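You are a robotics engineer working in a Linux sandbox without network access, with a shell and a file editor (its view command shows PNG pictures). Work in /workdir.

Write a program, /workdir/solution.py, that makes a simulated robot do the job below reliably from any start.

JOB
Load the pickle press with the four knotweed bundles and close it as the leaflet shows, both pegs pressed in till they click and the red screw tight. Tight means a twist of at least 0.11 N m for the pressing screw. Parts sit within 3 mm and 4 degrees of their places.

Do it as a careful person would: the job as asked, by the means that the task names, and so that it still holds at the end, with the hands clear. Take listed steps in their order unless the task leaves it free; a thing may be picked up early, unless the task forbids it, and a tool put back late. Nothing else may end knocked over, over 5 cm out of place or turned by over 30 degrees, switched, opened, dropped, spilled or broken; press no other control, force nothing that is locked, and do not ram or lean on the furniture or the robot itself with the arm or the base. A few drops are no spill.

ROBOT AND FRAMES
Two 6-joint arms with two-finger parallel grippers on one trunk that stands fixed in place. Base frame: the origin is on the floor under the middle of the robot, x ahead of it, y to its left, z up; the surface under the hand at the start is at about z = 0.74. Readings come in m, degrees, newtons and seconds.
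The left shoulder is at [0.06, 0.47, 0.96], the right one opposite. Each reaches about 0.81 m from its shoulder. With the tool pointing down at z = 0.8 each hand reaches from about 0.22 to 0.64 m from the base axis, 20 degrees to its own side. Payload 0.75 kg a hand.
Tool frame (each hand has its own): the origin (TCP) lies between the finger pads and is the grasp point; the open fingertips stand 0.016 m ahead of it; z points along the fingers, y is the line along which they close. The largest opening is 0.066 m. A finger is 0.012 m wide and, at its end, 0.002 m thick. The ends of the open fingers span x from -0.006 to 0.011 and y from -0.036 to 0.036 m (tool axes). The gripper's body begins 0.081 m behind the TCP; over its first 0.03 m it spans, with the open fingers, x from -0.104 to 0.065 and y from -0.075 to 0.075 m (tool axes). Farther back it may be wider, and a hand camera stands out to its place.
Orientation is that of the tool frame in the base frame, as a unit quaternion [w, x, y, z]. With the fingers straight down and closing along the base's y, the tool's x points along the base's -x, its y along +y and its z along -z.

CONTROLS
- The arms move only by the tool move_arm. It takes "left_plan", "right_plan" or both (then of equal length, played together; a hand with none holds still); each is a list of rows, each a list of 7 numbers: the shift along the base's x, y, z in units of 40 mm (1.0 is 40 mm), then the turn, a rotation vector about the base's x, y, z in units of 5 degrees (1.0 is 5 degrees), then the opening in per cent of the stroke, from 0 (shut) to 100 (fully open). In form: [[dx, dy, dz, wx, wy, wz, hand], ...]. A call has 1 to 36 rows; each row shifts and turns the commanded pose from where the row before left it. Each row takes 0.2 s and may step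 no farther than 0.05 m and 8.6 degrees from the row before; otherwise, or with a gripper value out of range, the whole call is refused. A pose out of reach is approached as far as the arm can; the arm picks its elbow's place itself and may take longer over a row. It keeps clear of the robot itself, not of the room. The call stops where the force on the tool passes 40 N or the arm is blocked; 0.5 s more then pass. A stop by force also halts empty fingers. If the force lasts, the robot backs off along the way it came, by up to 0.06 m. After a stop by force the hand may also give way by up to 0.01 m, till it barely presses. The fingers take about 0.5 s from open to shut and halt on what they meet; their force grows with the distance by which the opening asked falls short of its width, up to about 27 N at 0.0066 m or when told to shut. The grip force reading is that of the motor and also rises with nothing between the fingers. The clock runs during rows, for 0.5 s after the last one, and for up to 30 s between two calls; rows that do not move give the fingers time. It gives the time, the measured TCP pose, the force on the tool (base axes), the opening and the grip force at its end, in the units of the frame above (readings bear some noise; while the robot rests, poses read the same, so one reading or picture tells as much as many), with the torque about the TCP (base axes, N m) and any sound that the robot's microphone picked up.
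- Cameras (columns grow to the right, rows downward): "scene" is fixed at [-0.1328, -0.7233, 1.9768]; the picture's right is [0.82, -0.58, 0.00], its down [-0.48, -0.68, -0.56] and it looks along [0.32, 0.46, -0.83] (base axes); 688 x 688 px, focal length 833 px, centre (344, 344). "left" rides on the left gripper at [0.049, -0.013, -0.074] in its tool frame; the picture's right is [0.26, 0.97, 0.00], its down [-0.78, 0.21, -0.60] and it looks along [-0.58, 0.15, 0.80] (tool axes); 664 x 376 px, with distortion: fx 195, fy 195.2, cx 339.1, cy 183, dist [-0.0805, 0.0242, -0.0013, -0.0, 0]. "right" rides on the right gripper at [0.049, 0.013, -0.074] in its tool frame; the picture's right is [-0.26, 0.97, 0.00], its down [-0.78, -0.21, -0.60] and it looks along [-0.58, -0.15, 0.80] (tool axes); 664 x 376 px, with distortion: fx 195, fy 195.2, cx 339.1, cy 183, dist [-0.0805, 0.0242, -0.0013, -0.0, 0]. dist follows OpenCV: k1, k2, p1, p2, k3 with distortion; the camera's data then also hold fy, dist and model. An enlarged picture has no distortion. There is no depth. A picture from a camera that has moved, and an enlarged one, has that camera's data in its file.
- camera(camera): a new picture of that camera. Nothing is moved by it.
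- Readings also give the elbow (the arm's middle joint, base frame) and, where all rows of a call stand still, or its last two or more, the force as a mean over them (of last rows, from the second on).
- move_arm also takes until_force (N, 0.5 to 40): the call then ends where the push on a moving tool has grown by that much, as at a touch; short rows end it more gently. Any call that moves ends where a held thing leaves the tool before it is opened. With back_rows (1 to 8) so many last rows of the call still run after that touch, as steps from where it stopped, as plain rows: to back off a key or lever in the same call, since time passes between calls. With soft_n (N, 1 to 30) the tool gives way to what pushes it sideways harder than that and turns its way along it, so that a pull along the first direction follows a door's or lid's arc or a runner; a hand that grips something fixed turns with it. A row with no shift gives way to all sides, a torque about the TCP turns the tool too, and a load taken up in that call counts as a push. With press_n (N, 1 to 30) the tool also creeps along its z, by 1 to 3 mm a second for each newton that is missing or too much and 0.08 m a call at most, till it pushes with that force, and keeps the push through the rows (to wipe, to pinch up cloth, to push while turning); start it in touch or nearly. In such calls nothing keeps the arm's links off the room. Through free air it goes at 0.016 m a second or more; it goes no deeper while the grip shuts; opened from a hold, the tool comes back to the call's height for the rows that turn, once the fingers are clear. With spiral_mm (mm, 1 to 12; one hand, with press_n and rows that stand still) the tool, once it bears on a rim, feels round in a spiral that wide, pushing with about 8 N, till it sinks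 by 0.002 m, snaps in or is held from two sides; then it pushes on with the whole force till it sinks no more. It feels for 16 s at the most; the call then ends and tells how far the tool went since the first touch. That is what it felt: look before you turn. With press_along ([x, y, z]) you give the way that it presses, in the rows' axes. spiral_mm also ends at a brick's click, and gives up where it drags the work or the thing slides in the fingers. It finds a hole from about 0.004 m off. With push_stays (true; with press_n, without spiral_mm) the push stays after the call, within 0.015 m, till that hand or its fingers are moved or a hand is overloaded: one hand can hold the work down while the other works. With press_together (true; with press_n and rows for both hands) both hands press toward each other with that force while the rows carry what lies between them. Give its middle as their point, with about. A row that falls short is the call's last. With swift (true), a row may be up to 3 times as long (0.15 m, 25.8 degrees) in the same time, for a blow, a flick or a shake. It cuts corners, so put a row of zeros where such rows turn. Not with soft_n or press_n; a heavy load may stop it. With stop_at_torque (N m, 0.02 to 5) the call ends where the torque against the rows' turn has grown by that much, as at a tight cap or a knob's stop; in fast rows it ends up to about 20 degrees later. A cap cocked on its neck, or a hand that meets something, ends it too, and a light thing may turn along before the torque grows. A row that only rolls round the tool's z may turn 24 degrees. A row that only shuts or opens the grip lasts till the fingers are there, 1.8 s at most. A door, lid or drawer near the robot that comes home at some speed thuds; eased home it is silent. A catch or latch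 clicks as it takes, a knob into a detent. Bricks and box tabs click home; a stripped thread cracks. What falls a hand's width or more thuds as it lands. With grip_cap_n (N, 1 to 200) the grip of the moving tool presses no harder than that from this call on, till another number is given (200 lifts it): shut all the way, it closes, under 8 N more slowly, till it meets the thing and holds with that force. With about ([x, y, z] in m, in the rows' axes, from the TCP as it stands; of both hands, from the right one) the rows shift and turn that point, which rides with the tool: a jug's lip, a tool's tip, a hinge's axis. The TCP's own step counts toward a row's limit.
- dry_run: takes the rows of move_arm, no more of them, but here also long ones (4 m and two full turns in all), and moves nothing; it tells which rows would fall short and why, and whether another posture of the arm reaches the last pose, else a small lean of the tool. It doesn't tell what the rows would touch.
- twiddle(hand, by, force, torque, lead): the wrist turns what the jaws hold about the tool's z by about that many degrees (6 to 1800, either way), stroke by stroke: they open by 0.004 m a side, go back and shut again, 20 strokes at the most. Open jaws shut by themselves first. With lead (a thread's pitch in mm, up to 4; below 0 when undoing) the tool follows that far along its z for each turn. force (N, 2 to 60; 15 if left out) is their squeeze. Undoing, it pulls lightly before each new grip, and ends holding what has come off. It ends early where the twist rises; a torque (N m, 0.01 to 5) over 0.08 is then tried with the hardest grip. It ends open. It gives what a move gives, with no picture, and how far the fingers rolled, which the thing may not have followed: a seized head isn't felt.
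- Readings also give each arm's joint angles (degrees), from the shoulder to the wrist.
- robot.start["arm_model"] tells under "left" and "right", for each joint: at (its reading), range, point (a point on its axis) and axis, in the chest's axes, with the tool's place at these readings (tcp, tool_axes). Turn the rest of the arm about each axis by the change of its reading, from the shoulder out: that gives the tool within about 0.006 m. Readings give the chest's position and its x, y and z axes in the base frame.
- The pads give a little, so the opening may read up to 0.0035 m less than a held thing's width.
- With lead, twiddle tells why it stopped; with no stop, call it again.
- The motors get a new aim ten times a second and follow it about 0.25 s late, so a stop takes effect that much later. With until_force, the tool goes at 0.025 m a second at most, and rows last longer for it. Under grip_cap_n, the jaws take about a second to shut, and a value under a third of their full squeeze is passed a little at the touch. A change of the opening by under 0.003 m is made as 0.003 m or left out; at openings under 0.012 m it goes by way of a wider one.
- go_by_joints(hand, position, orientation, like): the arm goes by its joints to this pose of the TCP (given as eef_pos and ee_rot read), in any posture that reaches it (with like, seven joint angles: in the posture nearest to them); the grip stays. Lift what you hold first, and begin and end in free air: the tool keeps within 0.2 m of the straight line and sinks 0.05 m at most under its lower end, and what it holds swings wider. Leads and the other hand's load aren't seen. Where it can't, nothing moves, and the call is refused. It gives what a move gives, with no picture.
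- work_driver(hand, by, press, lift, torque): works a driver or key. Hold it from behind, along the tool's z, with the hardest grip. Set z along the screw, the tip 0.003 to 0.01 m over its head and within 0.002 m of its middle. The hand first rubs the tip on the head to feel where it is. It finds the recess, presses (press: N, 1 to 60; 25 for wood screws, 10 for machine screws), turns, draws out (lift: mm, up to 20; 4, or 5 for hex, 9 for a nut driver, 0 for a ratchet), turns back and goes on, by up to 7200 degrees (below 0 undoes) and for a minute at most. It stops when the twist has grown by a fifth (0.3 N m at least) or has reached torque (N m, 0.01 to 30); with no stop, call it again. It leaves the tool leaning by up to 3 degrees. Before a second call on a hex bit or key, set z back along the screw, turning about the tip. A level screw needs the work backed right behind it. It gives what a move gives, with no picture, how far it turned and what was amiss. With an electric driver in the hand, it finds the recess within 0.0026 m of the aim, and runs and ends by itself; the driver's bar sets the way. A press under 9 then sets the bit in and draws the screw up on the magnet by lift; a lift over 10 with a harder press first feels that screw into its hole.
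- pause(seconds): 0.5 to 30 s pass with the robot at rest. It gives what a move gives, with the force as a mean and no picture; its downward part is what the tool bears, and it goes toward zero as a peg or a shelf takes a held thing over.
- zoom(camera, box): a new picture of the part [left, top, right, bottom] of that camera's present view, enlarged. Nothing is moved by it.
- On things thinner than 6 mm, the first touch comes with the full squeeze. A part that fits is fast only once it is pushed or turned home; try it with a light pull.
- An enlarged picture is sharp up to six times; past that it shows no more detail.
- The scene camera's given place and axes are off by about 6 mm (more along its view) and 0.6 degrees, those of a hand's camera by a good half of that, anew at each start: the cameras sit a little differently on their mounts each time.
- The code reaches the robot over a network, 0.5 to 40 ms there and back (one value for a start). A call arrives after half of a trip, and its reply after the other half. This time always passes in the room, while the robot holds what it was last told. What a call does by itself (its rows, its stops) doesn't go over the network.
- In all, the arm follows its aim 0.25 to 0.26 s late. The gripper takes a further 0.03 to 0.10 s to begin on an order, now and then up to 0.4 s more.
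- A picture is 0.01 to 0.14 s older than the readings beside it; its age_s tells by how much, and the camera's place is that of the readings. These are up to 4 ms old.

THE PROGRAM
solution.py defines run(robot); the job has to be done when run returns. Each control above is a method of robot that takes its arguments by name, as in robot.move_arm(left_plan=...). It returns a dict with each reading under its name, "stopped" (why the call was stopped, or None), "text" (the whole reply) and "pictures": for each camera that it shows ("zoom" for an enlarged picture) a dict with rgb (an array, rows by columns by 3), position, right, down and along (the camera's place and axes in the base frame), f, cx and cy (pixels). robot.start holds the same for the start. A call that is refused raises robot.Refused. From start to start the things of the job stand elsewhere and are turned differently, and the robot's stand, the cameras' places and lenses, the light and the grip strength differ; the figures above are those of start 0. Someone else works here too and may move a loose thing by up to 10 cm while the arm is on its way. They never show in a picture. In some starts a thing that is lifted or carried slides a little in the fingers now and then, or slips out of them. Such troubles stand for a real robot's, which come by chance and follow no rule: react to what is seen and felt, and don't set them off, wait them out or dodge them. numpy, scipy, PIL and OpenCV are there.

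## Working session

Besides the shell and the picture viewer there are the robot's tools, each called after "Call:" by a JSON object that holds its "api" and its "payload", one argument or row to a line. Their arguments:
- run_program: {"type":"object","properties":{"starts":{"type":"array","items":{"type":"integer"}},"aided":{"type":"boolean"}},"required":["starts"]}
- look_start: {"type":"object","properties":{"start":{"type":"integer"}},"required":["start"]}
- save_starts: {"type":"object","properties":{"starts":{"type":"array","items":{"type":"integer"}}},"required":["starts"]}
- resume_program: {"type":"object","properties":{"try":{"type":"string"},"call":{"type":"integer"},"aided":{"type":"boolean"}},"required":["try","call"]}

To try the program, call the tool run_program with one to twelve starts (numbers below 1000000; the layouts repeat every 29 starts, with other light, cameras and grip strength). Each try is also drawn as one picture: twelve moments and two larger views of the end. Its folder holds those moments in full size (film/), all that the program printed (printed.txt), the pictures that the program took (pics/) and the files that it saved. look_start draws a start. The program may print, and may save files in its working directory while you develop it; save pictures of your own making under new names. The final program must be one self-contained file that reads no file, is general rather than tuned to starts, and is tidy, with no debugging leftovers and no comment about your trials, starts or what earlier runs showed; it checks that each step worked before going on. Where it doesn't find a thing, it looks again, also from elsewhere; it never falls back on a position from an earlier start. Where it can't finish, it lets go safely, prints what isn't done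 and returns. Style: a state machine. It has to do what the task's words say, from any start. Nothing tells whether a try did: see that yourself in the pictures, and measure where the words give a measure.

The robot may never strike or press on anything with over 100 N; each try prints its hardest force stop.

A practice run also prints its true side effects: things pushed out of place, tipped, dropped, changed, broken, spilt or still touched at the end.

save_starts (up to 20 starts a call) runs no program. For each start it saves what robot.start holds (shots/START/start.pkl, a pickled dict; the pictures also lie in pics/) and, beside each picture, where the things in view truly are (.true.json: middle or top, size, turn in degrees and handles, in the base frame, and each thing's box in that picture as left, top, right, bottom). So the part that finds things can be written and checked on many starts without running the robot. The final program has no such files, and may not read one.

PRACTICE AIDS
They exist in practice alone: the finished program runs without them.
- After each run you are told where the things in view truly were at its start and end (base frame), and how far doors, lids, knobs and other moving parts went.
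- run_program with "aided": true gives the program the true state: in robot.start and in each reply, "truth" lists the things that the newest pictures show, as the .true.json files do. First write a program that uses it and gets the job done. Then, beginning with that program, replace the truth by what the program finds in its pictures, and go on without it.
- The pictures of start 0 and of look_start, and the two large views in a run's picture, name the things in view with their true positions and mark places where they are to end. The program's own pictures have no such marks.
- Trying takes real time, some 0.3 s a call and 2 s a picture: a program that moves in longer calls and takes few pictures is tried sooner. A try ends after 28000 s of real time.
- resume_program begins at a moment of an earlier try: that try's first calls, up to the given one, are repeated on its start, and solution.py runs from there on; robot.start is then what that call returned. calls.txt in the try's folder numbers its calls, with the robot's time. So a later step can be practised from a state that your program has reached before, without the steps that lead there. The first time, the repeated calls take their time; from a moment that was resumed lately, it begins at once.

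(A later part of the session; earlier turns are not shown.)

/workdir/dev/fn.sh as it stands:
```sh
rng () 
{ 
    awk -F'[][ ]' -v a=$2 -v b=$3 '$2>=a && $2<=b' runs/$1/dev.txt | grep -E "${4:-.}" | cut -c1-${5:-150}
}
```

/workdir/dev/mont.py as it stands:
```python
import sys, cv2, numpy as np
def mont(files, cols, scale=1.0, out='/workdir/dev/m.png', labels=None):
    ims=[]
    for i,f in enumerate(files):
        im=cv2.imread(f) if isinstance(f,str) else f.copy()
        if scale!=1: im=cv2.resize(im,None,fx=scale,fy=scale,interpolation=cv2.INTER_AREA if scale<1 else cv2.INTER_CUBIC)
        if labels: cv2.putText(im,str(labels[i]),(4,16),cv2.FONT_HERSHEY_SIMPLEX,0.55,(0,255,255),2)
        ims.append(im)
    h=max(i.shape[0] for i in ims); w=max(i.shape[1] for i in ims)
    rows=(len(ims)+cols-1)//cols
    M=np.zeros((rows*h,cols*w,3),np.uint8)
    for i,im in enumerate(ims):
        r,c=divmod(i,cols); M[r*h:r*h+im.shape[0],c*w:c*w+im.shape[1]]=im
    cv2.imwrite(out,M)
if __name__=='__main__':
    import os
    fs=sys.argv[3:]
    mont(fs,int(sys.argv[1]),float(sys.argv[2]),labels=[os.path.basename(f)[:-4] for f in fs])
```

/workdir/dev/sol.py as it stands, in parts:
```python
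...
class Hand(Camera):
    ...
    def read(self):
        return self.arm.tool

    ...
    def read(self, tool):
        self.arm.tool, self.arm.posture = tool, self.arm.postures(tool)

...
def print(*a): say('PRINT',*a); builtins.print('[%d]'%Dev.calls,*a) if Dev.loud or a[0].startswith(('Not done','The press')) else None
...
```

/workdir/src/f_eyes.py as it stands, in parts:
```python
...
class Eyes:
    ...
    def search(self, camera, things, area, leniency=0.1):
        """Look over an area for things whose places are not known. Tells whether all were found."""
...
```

```bash
cd /workdir; cat src/d_arm.py
```

```text
# ---------------------------------------------------------------- arms

class Setback(Exception):
    """A step did not go as planned."""


class Slide(Setback):
    """A held thing has moved in the fingers, so that its way has to be planned anew."""


class Arm:
    """One arm. Postures are (waist, upper arm's rise, elbow bend, forearm roll, wrist pitch, wrist roll) in degrees.

    All poses here are in terms of the arm's readings. Its joints are soft and stick, so each is aimed past its
    goal by what it sags and by the band of its friction, on the side towards which it moves.
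    """

    UPPER_ARM, FOREARM, HAND = 0.3059, 0.300, 0.1997
    OPEN = 0.066
    LOWEST = np.array([-170, 14, 22, -165, 14, -170])
    HIGHEST = np.array([170, 170, 158, 165, 120, 170])
    BANDS = np.array([0.15, 0.65, 0.35, 0.15, 0.2, 0.2])
    LEAST_TRAVEL = np.array([0.35, 0.5, 0.5, 0.5, 0.5, 0.5])
    STIFFNESS = np.radians([103, 270, 225, 43, 115, 10])  # N m for each degree that a joint trails its aim
    WEIGHTS = np.array([6.5, 2.5, 2.5])  # N, as if borne at the elbow, the wrist and the TCP

    def __init__(self, robot, side):
        self.robot, self.side = robot, side
        self.shoulder = np.add(robot.start["chest position"], robot.start["arm_model"][side]["point"][1])
        self.trim, self.heard, self.partner = np.zeros(6), "", None
        self.note(robot.start)
        self.opening, self.trouble = self.width, None
        self.resync()

    def postures(self, poses):
        """Postures for tool poses; not a number where a pose is out of reach."""
        across, along = poses[..., :3, 0], poses[..., :3, 2]
        wrist = poses[..., :3, 3] - self.HAND * along - self.shoulder
        reach, upper, fore = norm(wrist), self.UPPER_ARM, self.FOREARM
        with np.errstate(invalid="ignore"):
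            rise = np.arcsin(wrist[..., 2] / reach)
            up = rise + np.arccos((reach ** 2 + upper ** 2 - fore ** 2) / (2 * reach * upper))
            down = rise - np.arccos((reach ** 2 + fore ** 2 - upper ** 2) / (2 * reach * fore))
        waist = np.arctan2(wrist[..., 1], wrist[..., 0])
        ahead, left, above = self._forearm_axes(waist, down)
        roll = np.arctan2((along * left).sum(-1), -(along * above).sum(-1))
        pitch = np.arccos(np.clip((along * ahead).sum(-1), -1, 1))
        hinge = np.cos(roll)[..., None] * left + np.sin(roll)[..., None] * above
        twist = np.arctan2((across * hinge).sum(-1), -(across * np.cross(along, hinge)).sum(-1))
        return np.degrees(np.stack([waist, up, up - down, roll, pitch, twist], -1))

    @staticmethod
    def _forearm_axes(waist, rise):
        ahead = np.stack([np.cos(rise) * np.cos(waist), np.cos(rise) * np.sin(waist), np.sin(rise)], -1)
        left = np.stack([-np.sin(waist), np.cos(waist), 0 * waist], -1)
        return ahead, left, np.cross(ahead, left)

    def joints(self, postures):
        """Places of the elbow and the wrist."""
        waist, up, bend = np.moveaxis(np.radians(postures)[..., :3], -1, 0)
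        elbow = self.shoulder + self.UPPER_ARM * self._forearm_axes(waist, up)[0]
        return elbow, elbow + self.FOREARM * self._forearm_axes(waist, up - bend)[0]

    def poses(self, postures):
        waist, up, bend, roll, pitch, twist = np.moveaxis(np.radians(postures), -1, 0)
        ahead, left, above = self._forearm_axes(waist, up - bend)
        roll, pitch, twist = roll[..., None], pitch[..., None], twist[..., None]
        hinge = np.cos(roll) * left + np.sin(roll) * above
        along = np.cos(pitch) * ahead + np.sin(pitch) * np.cross(hinge, ahead)
        across = np.sin(twist) * hinge - np.cos(twist) * np.cross(along, hinge)
        out = np.zeros(np.shape(waist) + (4, 4))
        out[..., :3, :] = np.stack([across, np.cross(along, across), along,
                                    self.joints(postures)[1] + self.HAND * along], -1)
        out[..., 3, 3] = 1
        return out

    def slack(self, postures):
        """Degrees left to the nearest joint limit; negative where a posture is not to be had."""
        return np.nan_to_num(np.minimum(postures - self.LOWEST, self.HIGHEST - postures).min(-1), nan=-99)

    def note(self, reply):
        w, x, y, z = reply[self.side + "_ee_rot"]
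        self.tool = pose(Rotation.from_quat([x, y, z, w]).as_matrix(), reply[self.side + "_eef_pos"])
        self.posture = self.postures(self.tool)
        self.width = reply[self.side + "_width"]
        self.heard += str(reply.get("heard") or "")
        self.reply = reply

    def _aim_for(self, posture):
        nearby = posture + 0.1 * np.eye(7, 6)
        energy = self.WEIGHTS @ np.array([*self.joints(nearby), self.poses(nearby)[:, :3, 3]])[..., 2]
        sag = (energy[:6] - energy[6]) / np.radians(0.1) / self.STIFFNESS
        return posture + sag + self.trim + self.sides * self.BANDS

    def resync(self):
        """Ask for the pose in which the arm stands, since the robot may have another one in mind."""
        self.commanded, self.aim, self.goal, self.sides = self.tool, self.posture, self.posture, np.zeros(6)
        aim = self._aim_for(self.goal)
        asked = self.poses(aim)
        with suppress(self.robot.Refused):
            self.note(self.robot.go_by_joints(
                hand=self.side, position=asked[:3, 3].tolist(), like=self.reply[self.side + "_joint angles"],
                orientation=np.roll(Rotation.from_matrix(asked[:3, :3]).as_quat(), 1).tolist()))
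            self.commanded, self.aim = asked, aim

    def _row(self, target):
        """The row from the commanded pose to target, in the steps to which the robot rounds."""
        step = twist_to(self.commanded, target)
        metres, degrees = np.round(step[:3], 4), np.round(np.degrees(step[3:]), 1)
        self.commanded = nudged(self.commanded, np.r_[metres, np.radians(degrees)])
        return [*(metres / 0.04).tolist(), *(degrees / 5).tolist(),
                float(np.clip(100 * self.opening / self.OPEN, 0, 100))]

    def _play(self, rows, **guards):
        for first in range(0, len(rows), 36):
            try:
                self.note(self.robot.move_arm(**{self.side + "_plan": rows[first:first + 36]}, **guards))
            except self.robot.Refused as refusal:
                self.resync()
                raise Setback(f"a move of the {self.side} arm was refused: {refusal}") from refusal
            self.trouble = self.reply["stopped"] or ("out of reach" if "out of reach" in self.reply["text"] else None)
            if self.trouble and f"{self.partner.side} hand" in self.trouble:
                self.partner.note(self.reply)
                self.partner.resync()
            if self.trouble or "press_n" in guards:
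                self.resync()
            if self.trouble:
                return False
        return True

    def follow(self, path, pace=0.03, **guards):
        """Go through postures, at most pace metres a row. Tells whether it got through unstopped."""
        aims = [self.aim]
        for posture in path:
            self.sides = np.where(abs(posture - self.goal) > 0.03, np.sign(posture - self.goal), self.sides)
            self.goal = np.array(posture)
            aim = self._aim_for(self.goal)
            between = self.poses(np.linspace(aims[-1], aim, 9))
            distance, angle = 8 * np.max([gap(a, b) for a, b in zip(between, between[1:])], axis=0)
            count = int(max(distance / pace, angle / 6, abs(aim - aims[-1]).max() / 8)) + 1
            aims += list(np.linspace(aims[-1], aim, count + 1)[1:])
        self.aim = aims[-1]
        return self._play([self._row(target) for target in self.poses(np.array(aims[1:]))], **guards)

    def straight(self, start, target, step=0.015):
        """Postures along a straight line, slowing down towards its end."""
        distance, angle = gap(start, target)
        count = int(max(distance / step, angle / 4)) + 1
        shares = np.r_[np.arange(1, count), count - np.array([0.5, 0.2, 0.05, 0, 0])] / count
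        path = self.postures(np.array([blend(start, target, share) for share in shares]))
        if self.slack(path).min() < -5:
            raise Setback(f"the {self.side} arm cannot follow the way")
        return list(path)

    def line(self, target, **guards):
        return self.follow(self.straight(self.poses(self.goal), target), **guards)

    def stroke(self, start, target, **guards):
        """Go to start and from there straight to target, with every joint freed from where it stuck."""
        way = self.postures(start) - self.postures(target)
        wind_up = np.where(way < -0.05, -1, 1) * np.maximum(self.LEAST_TRAVEL - abs(way), 0)
        lead_in = self.straight(self.poses(self.goal), start)[:-5] + [self.postures(start) + wind_up] * 2
        return self.follow(lead_in + self.straight(start, target), **guards)

    def settle(self, start, target, within=0.7 * MM, tries=5):
        """Repeat a stroke through free air, trimming its aim till the readings agree with the target."""
        for attempt in range(tries):
            if not self.stroke(start, target):
                return False
            if norm(self.lag()) > 9 * MM:
                self.trouble = "something is in its way"
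                self.resync()
                return False
            if norm(self.lag() * [1, 1, 0.5]) < within and gap(self.tool, target)[1] < 1:
                break
            self.trim = np.clip(self.trim + (self.goal - self.posture) * (0.6 if attempt else 0.8), -1.2, 1.2)
        return True

    def push(self, at, forces):
        """Bear on what the tool touches at a pose with some forces (N) in turn."""
        posture = self.postures(at)
        levers = (self.poses(posture + 0.1 * np.eye(6))[:, :3, 3] - at[:3, 3]) / np.radians(0.1)
        return self.follow(np.repeat(posture + forces @ levers.T / self.STIFFNESS, 2, 0))

    def feel(self, way, force, radius):
        """Press along a way, feeling round in a spiral (radius in mm) for a place to sink in."""
        self._play([self._row(self.commanded)] * 2, press_n=force, spiral_mm=radius, press_along=way.tolist())

    def twist(self, axis, degrees, advance, torque):
        """Turn about and advance (m) along an axis, given as a pose, in one go. Tells whether the torque was met."""
        start = inverse(axis) @ self.commanded
        shares = np.linspace(0, 1, int(np.ceil(degrees / 5)) + 1)[1:]
        self._play([self._row(axis @ moved(spin(UP, share * degrees), share * advance * UP) @ start)
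                    for share in shares], stop_at_torque=torque)
        self.resync()
        if self.trouble and "torque" not in self.trouble:
            raise Setback(f"the {self.side} arm was held back: {self.trouble}")
        return bool(self.trouble)

    def snug(self, axis, advance, torque):
        """Turn on in small steps, resting after each. Tells whether the arm came to rest against the torque."""
        start = inverse(axis) @ self.commanded
        for degrees in np.arange(3, 29, 1.5):
            step = self._row(axis @ moved(spin(UP, degrees), advance * UP) @ start)
            if not self._play([step, self._row(self.commanded), self._row(self.commanded)]):
                raise Setback(f"the {self.side} arm was held back: {self.trouble}")
            if -axis[:3, 2] @ self.reply[self.side + "_moment"] > torque:
                return True
        return False

    def lag(self):
        """How far the tool is held back from the pose last asked for."""
        return self.poses(self.goal)[:3, 3] - self.tool[:3, 3]

    def grip(self, opening):
        self.opening = min(opening, self.OPEN)
        self._play([self._row(self.commanded)] * 2)
        return self.width
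```

```bash
cd /workdir; . dev/fn.sh; rng 087_start169 476 514 "settle|travel right|line" 170; echo; rng 087_start162 522 556 "settle|travel|line|SIGHT|PRINT" 150;  echo; rng 087_start185 486 535 "settle|travel|line|SIGHT|PRINT" 150
```

```text
[477 667] settle right lag [-0.3 -0.2  0.1] trim [ 0.2  0.2 -0.3 -0.3 -0.   0.3]
[482 670] line right [350.5  66.5 831.8] lag [ 0.1 -1.5 -2.3] F [-2.5, -5.3, 1.0] w 26.6
[483 671] line right [351.1  67.6 828. ] lag [-0.5 -2.6 -4.5] F [-1.7, -4.3, 3.8] w 26.6
[484 673] line right [350.4  68.5 839.2] lag [ 0.7 -0.9  3.8] F [0.9, 2.6, -4.3] w 26.6
[486 678] line right [349.1  69.7 844.8] lag [ 1.3 -1.2  4.4] F [1.3, 1.3, -3.8] w 26.6
[487 680] line right [346.9  70.7 864.6] lag [ 2.2 -1.   5.2] F [1.1, 3.5, -4.0] w 26.6
[488 682] travel right [ 0.34 -0.09  0.88] q [ 60.  61.  98. -30.  32.  55.] bias [ 1.4 -5.4 -2.3  0.6  1.7  1.8]
[492 689] travel right [0.35 0.06 0.87] q [ 68.  35.  54. -24.  51.  52.] bias [ 1.4 -5.3 -2.3  0.5  1.7  1.9]
[494 693] settle right lag [-1.8  1.   1.3] trim [ 0.2  0.  -0.4  0.1  0.3 -0.1]
[501 700] settle right lag [-2.7 -1.9 -2.9] trim [ 0.1  0.1 -0.4  0.1  0.2 -0.2]
[508 708] settle right lag [-0.5 -0.3 -0.1] trim [ 0.2  0.1 -0.4  0.   0.2 -0.1]
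[513 710] line right [345.7  65.5 829.3] lag [ 3.2 -1.1  0.2] F [0.4, 2.6, 2.4] w 26.6
[514 712] line right [346.3  66.5 829.4] lag [ 2.6 -2.1 -5.9] F [-1.0, 0.1, 6.0] w 26.6

[522 698] travel right [0.43 0.1  0.86] q [  60.   25.   39.  -16.   46. -143.] bias [-1.9  9.8  2.9 -1.4 -2.9  4.1]
[524 702] settle right lag [-0.7  0.9  3.2] trim [ 0.2  0.2 -0.4 -0.1  0.3  0.2]
[528 702] SIGHT plate [-4.1  1.3 73.8] yaw 0.3 tilt 1.4 TRUE [-3.9  1.4 73.5] yaw 1 tilt 1
[529 706] settle right lag [-0.  -0.3 -0.3] trim [ 0.2  0.2 -0.4 -0.1  0.3  0.2]
[533 706] SIGHT plate [ 0.4  0.3 76.9] yaw -0.0 tilt 0.3 TRUE [ 0.6  0.8 77.5] yaw 0 tilt 1
[534 711] line right [425.5 104.1 826. ] lag [ 1.3 -1.5 -1.9] F [-0.3, 0.6, 0.7] w 26.9
[535 713] line right [425.5 104.9 823.1] lag [ 1.3 -2.3 -5. ] F [-1.0, -2.2, 4.4] w 26.9
[536 715] line right [424.5 104.1 830.3] lag [1.  0.8 7.8] F [1.1, 0.7, -4.2] w 26.9
[536 715] PRINT Trying to put the plate on the bundles: the plate caught on the tub
[537 716] line right [421.8 104.3 833.2] lag [ 2.7 -0.2  7.1] F [-2.4, -3.7, -0.1] w 26.9
[538 718] line right [418.9 104.6 851.3] lag [ 2.9 -0.3  6.9] F [1.8, 3.0, -5.0] w 26.9
[539 720] travel right [ 0.41 -0.06  0.86] q [  52.   52.   87.  -21.   26. -143.] bias [-4.   9.5 -1.6 -1.1 -2.6  4.1]
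[541 723] travel left [0.45 0.19 0.92] q [-26.  54.  78. -29.  65.  97.] bias [ 8.3  3.6  8.3 -5.2  4.6  5.9]
[543 726] travel right [0.43 0.1  0.86] q [  60.   23.   32.  -16.   53. -145.] bias [-4.   9.4 -1.6 -1.1 -2.5  4.2]
[545 730] settle right lag [-1.9 -1.2 -1.6] trim [ 0.2  0.2 -0.2 -0.2  0.1 -0. ]
[549 730] SIGHT plate [ 5.5 -0.8 81.2] yaw -6.8 tilt 1.5 TRUE [ 5.8 -0.3 82.5] yaw -7 tilt 2
[552 740] settle right lag [-0.7  2.7  2.3] trim [ 0.1  0.  -0.8  0.2  0.3 -0.1]
[556 740] SIGHT plate [-1.8 -1.9 74.9] yaw 0.3 tilt 0.5 TRUE [-1.9 -1.1 75.5] yaw 1 tilt 1

[489 650] SIGHT plate [ 3.8  1.5 77.7] yaw -2.0 tilt 1.9 TRUE [ 1.   3.  78.5] yaw -2 tilt 2
[490 656] settle left lag [-0.   0.1 -0.3] trim [ 0.1  0.1 -0.2 -0.2  0.   0.1]
[494 656] SIGHT plate [-0.2  0.1 76.9] yaw 0.1 tilt 0.4 TRUE [-2.   1.  78.5] yaw 0 tilt 1
[495 660] line left [375.1 146.1 834. ] lag [-0.1 -0.3  0.4] F [-0.6, -1.2, 1.3] w 26.7
[496 662] line left [376.5 145.2 830.3] lag [-1.5  0.6 -1.9] F [-2.5, 2.9, 6.6] w 26.7
[497 663] line left [377.2 144.6 825.7] lag [-2.2  1.2 -5.3] F [-2.3, 2.6, 9.6] w 26.9
[498 665] line left [375.9 145.8 836.8] lag [ 1.3 -1.2  3.9] F [0.6, -0.2, -4.3] w 26.9
[498 665] PRINT Trying to put the plate on the bundles: the plate caught on the tub
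[499 667] line left [374.9 145.7 853.8] lag [1.  0.1 3. ] F [0.7, -0.6, -3.6] w 26.9
[500 669] line left [373.6 146.1 874.3] lag [ 1.3 -0.4  4.5] F [0.0, -0.6, -4.0] w 26.9
[501 671] travel left [0.37 0.31 0.88] q [-42.  73. 113.  35.  49. -98.] bias [ 2.8  3.  -2.  -1.   1.4  1.2]
[503 675] travel right [ 0.42 -0.03  0.95] q [ 37.  49.  69.  52.  59. -85.] bias [-0.5  2.4 -4.3 -2.3 -3.9  3.9]
[505 677] travel left [0.38 0.15 0.87] q [ -59.   51.   82.   33.   67. -106.] bias [ 2.9  3.1 -2.  -1.   1.4  1.2]
[507 681] settle left lag [-0.5 -0.2  1.1] trim [ 0.   0.3 -0.  -0.2  0.1  0.2]
[511 681] SIGHT plate [-1.3  1.  85. ] yaw 0.1 tilt 0.5 TRUE [-1.   2.  85.5] yaw 0 tilt 0
[514 690] settle left lag [ 0.8  1.4 -0. ] trim [ 0.1  0.2 -0.1 -0.2 -0.   0.2]
[518 690] SIGHT plate [-0.   1.  76.6] yaw -0.0 tilt 0.3 TRUE [ 0.   1.  76.5] yaw 0 tilt 0
[519 694] line left [375.1 145.9 833.8] lag [ 0.3  0.2 -0.1] F [1.5, -1.4, 1.4] w 26.9
[520 696] line left [375.3 145.4 827.8] lag [ 0.1  0.7 -0.1] F [0.4, 0.1, 0.6] w 26.9
[521 698] line left [375.4 145.3 819.7] lag [-0.   0.8  0. ] F [0.9, -1.7, 1.0] w 26.9
[523 700] line left [374.9 145.9 808.7] lag [-0.8 -0.8  0.2] F [-3.3, 5.4, 0.5] w 26.9
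[527 700] SIGHT plate [-3.5  1.1 53.9] yaw 0.9 tilt 4.8 TRUE [ 0.   1.  41.5] yaw 1 tilt 3
[529 706] PRINT Trying to put the plate on the bundles: the left arm was held back: something is in its way
[530 708] line left [374.6 145.7 837.9] lag [ 1.1 -1.7  3.9] F [0.1, 0.2, -6.0] w 26.7
[531 710] line left [374.3 147.  859.9] lag [ 0.3 -1.3  3. ] F [1.1, -0.8, -4.8] w 26.7
[532 712] travel left [0.37 0.31 0.87] q [ -47.   69.  115.   50.   52. -113.] bias [ 2.5  2.3 -1.9 -0.9  1.9  1.4]
[533 717] travel right [ 0.09 -0.24  0.99] q [ 82. 102. 113.  -0.  79.   2.] bias [ 0.3  1.4 -9.6 -2.5 -2.9  3.5]
[535 722] travel left [0.52 0.2  0.83] q [ -31.   37.   58.    2.   68. -121.] bias [ 2.5  2.3 -1.9 -0.9  1.9  1.4]
```

```bash
cd /workdir; . dev/fn.sh; rng 087_start185 521 530 "." 190; ls runs/087_start185/v | awk '$1>="0521" && $1<"0529"'; grep -E "REVIEW|ALL" runs/087_start185/dev.txt | tail -5 | cut -c1-190;  grep -E "REVIEW|ALL" runs/087_start162/dev.txt | tail -10 | cut -c1-190
```

```text
[521 698] line left [375.4 145.3 819.7] lag [-0.   0.8  0. ] F [0.9, -1.7, 1.0] w 26.9
[521 698] lowered 14.0
[522 698]  measure left plate span 4/1 match 0.84 mk 0.09 shown 0.65 surp 4.7 [ 0.9 -1.   1.4 -1.1  1.1 -0.3] err [ 6.2 -1.6  1.4] yaw 0.6
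[522 698]   refit plate match 0.90 surp 1.1 [ 0.6 -0.2  2.8 -2.5  1.5 -0.5] err [ 6.  -0.8  2.8] yaw 0.4
[522 698] inhand left True [-1.5 -0.4 -2.5  1.3  2.3  0. ]
[523 700] line left [374.9 145.9 808.7] lag [-0.8 -0.8  0.2] F [-3.3, 5.4, 0.5] w 26.9
[523 700] lowered 5.8
[524 700]  measure left plate span 4/1 match 0.48 mk 0.00 shown 0.36 surp 1.3 [-0.7 -1.   0.6 -0.2  0.  -0.1] err [ 5.3 -1.9  3.5] yaw -0.2
[524 700]   refit plate match 0.84 surp 2.1 [-7.9 -6.8  2.   0.9 -1.1 -1.1] err [-1.8 -7.7  4.9] yaw -1.2
[524 700] inhand left True [ 6.2 -1.2 -9.2  1.7  0.9  1. ]
[525 700]  measure right tub span 4/1 match 0.97 mk 1.00 shown 0.78 surp 0.3 [-0.1 -0.2  0.1  0.   0.   0. ] err [ 4.3 -0.9  0.3] yaw 0.7
[526 700]  measure right plate span 6/2 match 0.52 mk 0.00 shown 0.59 surp 1.4 [-0.4 -1.7  1.7  0.6 -0.2  0. ] err [-2.1 -8.1  6.4] yaw -1.1
[526 700]   refit plate match 0.86 surp 2.1 [ 6.3  0.7  8.9 -2.9  5.2  1.7] err [ 4.6 -5.6 13.6] yaw 0.6
[526 700] inhand right True [ -3.1  -1.4 -12.5   0.7   6.8   0. ]
[527 700]  measure left tub span 4/1 match 0.87 mk 1.00 shown 0.34 surp 1.7 [-0.5 -0.5  0.5 -0.6  0.3 -0.3] err [ 3.8 -1.   0.6] yaw 0.4
[527 700]   refit tub match 0.87 surp 1.7 [-0.5 -0.5  0.5 -0.6  0.3 -0.3] err [ 3.8 -1.   0.6] yaw 0.4
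[527 700] SIGHT plate [-3.5  1.1 53.9] yaw 0.9 tilt 4.8 TRUE [ 0.   1.  41.5] yaw 1 tilt 3
[529 706] PRINT Trying to put the plate on the bundles: the left arm was held back: something is in its way
[530 708] line left [374.6 145.7 837.9] lag [ 1.1 -1.7  3.9] F [0.1, 0.2, -6.0] w 26.7
0522_left_plate.jpg
0524_left_plate.jpg
0525_right_tub.jpg
0526_right_plate.jpg
0527_left_tub.jpg
[462 611] ALL G(1.0 2.0 4 y1 t0) B(-62.0 -1.0 22 y1 t0) B(61.0 2.0 22 y2 t0) B(23.0 1.0 22 y1 t0) B(-22.0 1.0 22 y2 t0)
[464 611] REVIEW True bundle [-61.8  -0.6  21.7] yaw 0.1 tilt 0.0 TRUE [-62.  -1.  22.] yaw 1 tilt 0
[464 611] ALL G(1.0 2.0 4 y1 t0) B(-62.0 -1.0 22 y1 t0) B(61.0 2.0 22 y2 t0) B(23.0 1.0 22 y1 t0) B(-22.0 1.0 22 y2 t0)
[620 842] REVIEW True plate [-0.2  0.7 35.2] yaw 0.2 tilt 0.2 TRUE [ 0.   1.  35.5] yaw 0 tilt 0
[620 842] ALL G(0.0 1.0 4 y0 t0) B(-63.0 0.2 22 y-1 t0) B(60.1 0.9 22 y1 t0) B(22.0 0.2 22 y0 t0) B(-23.0 0.8 22 y1 t0) P(0.0 1.0 36 y0 t0)
[498 661] REVIEW True bundle [-23.8   0.7  21.7] yaw -0.2 tilt 0.1 TRUE [-23.9   0.4  22. ] yaw 0 tilt 57
[498 661] ALL G(0.8 -0.6 4 y0 t0) B(58.5 -0.9 22 y1 t0) B(-61.0 -1.1 22 y2 t0) B(22.2 0.7 22 y0 t0) B(-23.9 0.4 22 y0 t57)
[500 661] REVIEW True bundle [22.2  0.5 21.7] yaw -0.0 tilt 0.1 TRUE [22.2  0.7 22. ] yaw 0 tilt 0
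[500 661] ALL G(0.8 -0.6 4 y0 t0) B(58.5 -0.9 22 y1 t0) B(-61.0 -1.1 22 y2 t0) B(22.2 0.7 22 y0 t0) B(-23.9 0.4 22 y0 t57)
[502 661] REVIEW True bundle [58.9 -1.1 21.7] yaw 0.8 tilt 0.3 TRUE [58.5 -0.9 22. ] yaw 1 tilt 0
[502 661] ALL G(0.8 -0.6 4 y0 t0) B(58.5 -0.9 22 y1 t0) B(-61.0 -1.1 22 y2 t0) B(22.2 0.7 22 y0 t0) B(-23.9 0.4 22 y0 t57)
[504 661] REVIEW True bundle [-61.3  -0.5  21.7] yaw 1.7 tilt 0.0 TRUE [-61.   -1.1  22. ] yaw 2 tilt 0
[504 661] ALL G(0.8 -0.6 4 y0 t0) B(58.5 -0.9 22 y1 t0) B(-61.0 -1.1 22 y2 t0) B(22.2 0.7 22 y0 t0) B(-23.9 0.4 22 y0 t57)
[600 788] REVIEW True plate [-0.9 -0.9 35.4] yaw -0.2 tilt 0.6 TRUE [-1.4 -0.3 35.5] yaw 0 tilt 0
[600 788] ALL G(1.7 -1.1 4 y0 t0) B(58.8 -2.3 22 y0 t0) B(-61.6 -1.9 22 y2 t0) B(22.5 -0.7 22 y0 t0) B(-23.6 -1.0 22 y0 t57) P(-1.4 -0.3 36 y0 t0)
```

```bash
cd /workdir; grep -n "^PLATE = \|^GRID = " -A4 src/b_shapes.py | cut -c1-150; cat > dev/u17.py <<'EOF'
import glob,re,numpy as np
n=0;lags={'plate':[],'grid':[]}
for f in sorted(glob.glob('/workdir/runs/0[7-9][0-9]_*/dev.txt')):
    L=open(f).read().split('\n'); buf=[]; deep=False
    for i,l in enumerate(L):
        if 'plate' in l and ('measure' in l or 'refit' in l or 'UNSEEN' in l): buf.append(l)
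        m=re.search(r'SIGHT (plate|grid) \[([^\]]+)\].*TRUE \[([^\]]+)\]',l)
        if m:
            a=np.array(m[2].split(),float); b=np.array(m[3].split(),float)
            if m[1]=='plate' and b[2]<52:
                n+=1
                rf=[re.search(r'match (\S+)',buf[j-1])[1]+'>'+re.search(r'match (\S+)',x)[1] for j,x in enumerate(buf) if 'refit' in x and j and 'match' in buf[j-1]]
                if rf or abs(a-b).max()>2.5: print(f.split('/')[3],l[:9],a,b,rf)
            buf=[]
            nx=[x for x in L[i+1:i+3] if '] line' in x]
            if nx and 70<b[2]<83 and '] line' in L[i+1]:
                lags[m[1]].append(np.array(re.search(r'lag \[([^\]]+)\]',nx[0])[1].split(),float))
print(n)
for k,v in lags.items():
    v=np.array(v); h=np.hypot(v[:,0],v[:,1]); print(k,len(v),np.percentile(h,[50,75,90,97]).round(1),np.percentile(v[:,2],[3,25,50,75,97]))
EOF
python3 dev/u17.py; grep -h "PRINT" runs/0[7-9]*/dev.txt | sed 's/.*PRINT Trying to [^:]*://' | sort | uniq -c | sort -rn | head -32
```

```text
133:GRID = Shape(WHITE, [block(78, 48, (0, 4)), block(6, 20, (4, 26))], marks=slots(),
134-             unseen=[block((40, 43), 45, (4, 12)), block((-43, -40), 45, (4, 12))],
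135-             lit=[block(78, 48, (3.9, 4)), block(6, 20, (4, 26))])
136:PLATE = Shape(WHITE, [block(78, 48, (0, 4.5)), rod(14, (4.5, 21))], marks=knob_top(),
137-              lit=[block(78, 48, (4.4, 4.5)), rod(14, (4.5, 21))])
138-LID = Shape(GREEN, [block(84, 54, (5.5, 10)), block(108, 16, (5.5, 10)), rod(19, (10, 26))],
139-            [ring(5.1, 10, x) for x in (-LUG, LUG)] + [ring(8.2, 26)])
140-LID_SEAT = shift(z=60.5)
081_start143 [557 717] [-0.7 -0.  38.6] [-1.  -0.  38.5] ['0.88>0.88']
081_start144 [405 557] [-0.5  0.9 38.4] [-1.   1.  38.5] ['0.86>0.86']
081_start145 [475 665] [-1.7  0.8 42.1] [-1.  -0.  42.5] ['0.81>0.89']
081_start145 [492 681] [ 0.3  1.  40.1] [-0.   1.  40.5] ['0.86>0.83']
081_start146 [675 855] [-1.6  2.5 45.1] [-1.9  2.1 45.5] ['0.91>0.89']
081_start147 [481 615] [-0.2  4.5 39. ] [-1.2 -0.7 41.5] ['0.70>0.85', '0.75>0.82']
081_start147 [488 624] [-0.6  3.6 32.4] [-1.5 -1.7 40.5] []
081_start147 [494 631] [-0.4  4.9 37.7] [-2.4 -1.4 45.5] []
081_start147 [500 639] [-0.6  5.9 37.8] [-2.5 -1.4 46.5] ['0.87>0.87']
081_start147 [586 777] [ 0.5  0.3 44.7] [-0.7  1.2 44.5] ['0.85>0.85']
087_start162 [580 767] [ 0.1  0.5 36.3] [ 0.6  0.8 38.5] ['0.92>0.85']
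087_start162 [593 780] [-0.9 -0.9 34.8] [-1.4 -0.3 35.5] ['0.87>0.87']
087_start163 [649 870] [ 0.3 -0.4 37.1] [ 1.  -1.  37.5] ['0.87>0.87']
087_start166 [485 674] [-0.1  0.5 44.4] [ 2.  -2.  41.5] ['0.55>0.81', '0.80>0.80']
087_start166 [492 682] [-3.   6.2 46.2] [ 2.  -2.  35.5] ['0.74>0.82', '0.81>0.93']
087_start166 [522 716] [ 2.1 -1.7 38.4] [ 2.  -2.  38.5] ['0.75>0.92', '0.30>0.83']
087_start166 [536 734] [-0.3 -0.7 36.8] [-1.  -1.  36.5] ['0.82>0.85']
087_start167 [460 579] [-0.2 -0.6 45.4] [-1.   2.  43.5] ['0.72>0.83']
087_start167 [465 584] [-2.1  2.4 35.5] [-1.   2.  35.5] ['0.86>0.89']
087_start167 [471 590] [-0.1  0.1 37.6] [ 1.   0.  37.5] ['0.87>0.87']
087_start170 [481 615] [ 1.8  0.2 43.6] [ 1.4  0.3 44.5] ['0.69>0.83']
087_start185 [527 700] [-3.5  1.1 53.9] [ 0.   1.  41.5] ['0.84>0.90', '0.48>0.84', '0.52>0.86']
102
plate 43 [0.8 1.4 1.8 2.5] [-2.448 -0.45  -0.1    0.4    1.9  ]
grid 37 [0.7 1.3 1.5 1.6] [-1.292 -0.7    0.     0.3    1.884]
     31  the bundle does not sit in its place
     10  not found: screw
      8  the tub is not where it was
      7  the plate caught on the tub
      7  the peg is not where it was
      7  the left arm was held back: something is in its way
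      7  the bundle is not where it was
      6  there is no place to put the plate down
      6  no hand can straighten the bundle
      5  the plate slipped out of the fingers
      4  the lid did not sink into the tub
      4  the grid slipped out of the fingers
      4  the fingers met something on the way to the screw
      3  the tub met something on the way down
      3  the lid slipped out of the fingers
      3  the fingers met something on the way to the bundle
      2  the tub slipped out of the fingers
      2  the tub is not to be seen
      2  the plate is not where it was
      2  the left arm cannot follow the way
      2  the grid caught on the tub
      2  the bundle does not come to its place
      1 [998 1362] PRINT The press is loaded and closed, both pegs have clicked and the screw is tight.
      1 [981 1416] PRINT The press is loaded and closed, both pegs have clicked and the screw is tight.
      1 [974 1391] PRINT The press is loaded and closed, both pegs have clicked and the screw is tight.
      1 [945 1365] PRINT The press is loaded and closed, both pegs have clicked and the screw is tight.
      1 [936 1323] PRINT The press is loaded and closed, both pegs have clicked and the screw is tight.
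      1 [917 1266] PRINT The press is loaded and closed, both pegs have clicked and the screw is tight.
      1 [907 1355] PRINT The press is loaded and closed, both pegs have clicked and the screw is tight.
      1 [905 1277] PRINT The press is loaded and closed, both pegs have clicked and the screw is tight.
      1 [870 1219] PRINT The press is loaded and closed, both pegs have clicked and the screw is tight.
      1 [869 1258] PRINT The press is loaded and closed, both pegs have clicked and the screw is tight.
```

```bash
cd /workdir; . dev/fn.sh; rng 087_start166 473 492 "line|plate" 150 | cut -c1-140; echo;  rng 081_start147 470 482 "line|plate" 140; python3 dev/mont.py 3 1 $(ls runs/087_start166/v/04{82,84}_*plate*.jpg runs/087_start185/v/052{2,4,6}_*plate*.jpg runs/081_start147/v/0478_*plate*.jpg 2>/dev/null)
```

```text
[473 666]  measure right plate span 4/1 match 0.94 mk 0.09 shown 0.74 surp 0.7 [ 0.4  0.2 -0.2  0.   0.2 -0.1] err [ 0.8  6.1 -1.1] yaw -0.1
[475 666]  measure left plate span 4/1 match 0.96 mk 0.25 shown 0.71 surp 0.7 [ 0.2 -1.1 -1.   0.   0.   0.1] err [ 0.7  5.9 -1.9] yaw 0.0
[476 666] SIGHT plate [ 0.8  0.3 78.4] yaw 0.1 tilt 0.1 TRUE [ 0.   0.  78.5] yaw 0 tilt 0
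[477 668] line right [354.9  83.9 828.8] lag [ 0.5 -1.3 -0.6] F [0.9, 1.2, 1.1] w 26.9
[478 670] line right [354.7  83.6 823.7] lag [ 0.7 -1.  -1.5] F [1.4, 1.3, 1.1] w 26.9
[479 671] line right [354.7  84.1 815.4] lag [ 0.7 -1.5 -1.2] F [0.8, 1.4, 1.0] w 26.9
[480 671]  measure right plate span 4/1 match 0.55 mk 0.09 shown 0.45 surp 3.7 [-2.6 -1.5  1.7 -0.7  0.2 -0.2] err [-1.6  4.8  0.4] yaw -0.8
[480 671]   refit plate match 0.81 surp 1.2 [-4.9 -3.3  2.5 -0.5  0.2 -0. ] err [-3.9  2.9  1.2] yaw -0.6
[481 674] line right [358.8  85.7 804. ] lag [ 1.5  0.1 -0.2] F [-6.7, -10.3, 1.8] w 26.9
[482 674]  measure right plate span 4/2 match 0.64 mk 0.18 shown 0.38 surp 5.3 [ 3.5  2.2 -3.   1.3 -0.7 -0. ] err [-0.4  4.7 -2.2] yaw -0.5
[482 674]   UNSEEN right plate
[484 674]  measure left plate span 4/2 match 0.80 mk 0.00 shown 0.42 surp 2.1 [1.5 1.1 1.4 0.6 0.  0.3] err [-2.5  3.6  3.2] yaw -0.2
[484 674]   refit plate match 0.80 surp 2.1 [1.5 1.1 1.4 0.6 0.  0.3] err [-2.5  3.6  3.2] yaw -0.2
[485 674] SIGHT plate [-0.1  0.5 44.4] yaw 0.0 tilt 0.3 TRUE [ 2.  -2.  41.5] yaw 0 tilt 0
[489 682]  measure right plate span 4/2 match 0.74 mk 0.09 shown 0.70 surp 4.1 [ 2.5  1.5 -2.9  1.2 -0.7  0.3] err [ 0.1  4.4 -1.3] yaw 0.4
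[489 682]   refit plate match 0.82 surp 1.0 [ 4.3  2.9 -2.8  0.2 -0.3 -0.2] err [ 1.9  5.8 -1.2] yaw -0.1
[491 682]  measure left plate span 4/2 match 0.81 mk 0.12 shown 0.56 surp 2.3 [-1.  -2.2 -1.6  0.   0.4  0.3] err [ 0.8  3.5 -2.8] yaw 0.2
[491 682]   refit plate match 0.93 surp 2.7 [-10.2  -4.8  12.    0.3  -3.4   0.3] err [-8.4  0.9 10.9] yaw 0.3
[492 682] SIGHT plate [-3.   6.2 46.2] yaw 0.5 tilt 3.8 TRUE [ 2.  -2.  35.5] yaw 0 tilt 0

[471 606]  measure right plate span 8/2 match 0.95 mk 0.38 shown 0.92 surp 4.3 [-0.5 -0.9 -4.8 -0.9  1.2 -0.4] err [ 4.7 -2.3 -5.5] yaw -1.8
[471 606]   refit plate match 0.93 surp 1.4 [-0.9  0.7 -5.1 -1.7  1.3 -0.2] err [ 4.3 -0.7 -5.8] yaw -1.5
[472 606] SIGHT plate [-0.4 -0.6 76.4] yaw -0.1 tilt 0.4 TRUE [-1.2 -0.7 76.5] yaw 0 tilt 1
[473 610] line left [408.9 119.6 830.1] lag [-0.  -0.   0.1] F [0.1, -0.2, 0.7] w 26.8
[474 611] line left [408.9 118.7 824.5] lag [-0.   0.9 -0.3] F [1.2, -0.2, 2.4] w 26.8
[475 613] line left [408.8 118.5 816.5] lag [ 0.1  1.1 -0.3] F [0.6, -1.1, 1.2] w 26.8
[476 613]  measure left plate span 10/2 match 0.70 mk 0.08 shown 0.60 surp 3.7 [ 1.8 -2.4  3.9  0.6 -1.2 -0.4] err [ 6.1 -3.8 -1.3] yaw -1.9
[476 613]   refit plate match 0.85 surp 1.7 [ 0.8 -1.   3.4  1.5 -2.   0.4] err [ 5.2 -2.4 -1.8] yaw -1.0
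[477 615] line left [409.3 121.  805.3] lag [-0.4  0.2 -0.5] F [-3.2, 1.5, 0.8] w 26.8
[478 615]  measure left plate span 4/2 match 0.71 mk 0.09 shown 0.62 surp 2.6 [ 0.4  0.3 -0.9 -0.5 -0.8  0.3] err [ 5.1 -2.3 -2.9] yaw -1.0
[480 615]  measure right plate span 7/2 match 0.75 mk 0.44 shown 0.89 surp 4.5 [ 2.  -2.  -2.1  0.9  2.1 -1.4] err [ 5.9 -4.3 -4.7] yaw -2.4
[480 615]   refit plate match 0.82 surp 2.1 [-2.7  5.9 -6.5 -0.2  2.3 -0.9] err [ 1.2  3.6 -9. ] yaw -2.0
[481 615] SIGHT plate [-0.2  4.5 39. ] yaw -0.6 tilt 1.5 TRUE [-1.2 -0.7 41.5] yaw 0 tilt 2
```

```bash
cd /workdir; wc -l src/*.py
```

```text
   143 src/a_geometry.py
   202 src/b_shapes.py
   267 src/c_vision.py
   220 src/d_arm.py
   241 src/e_map.py
   357 src/f_eyes.py
   348 src/g_planner.py
   440 src/h_skills.py
   662 src/i_job.py
  2880 total
```

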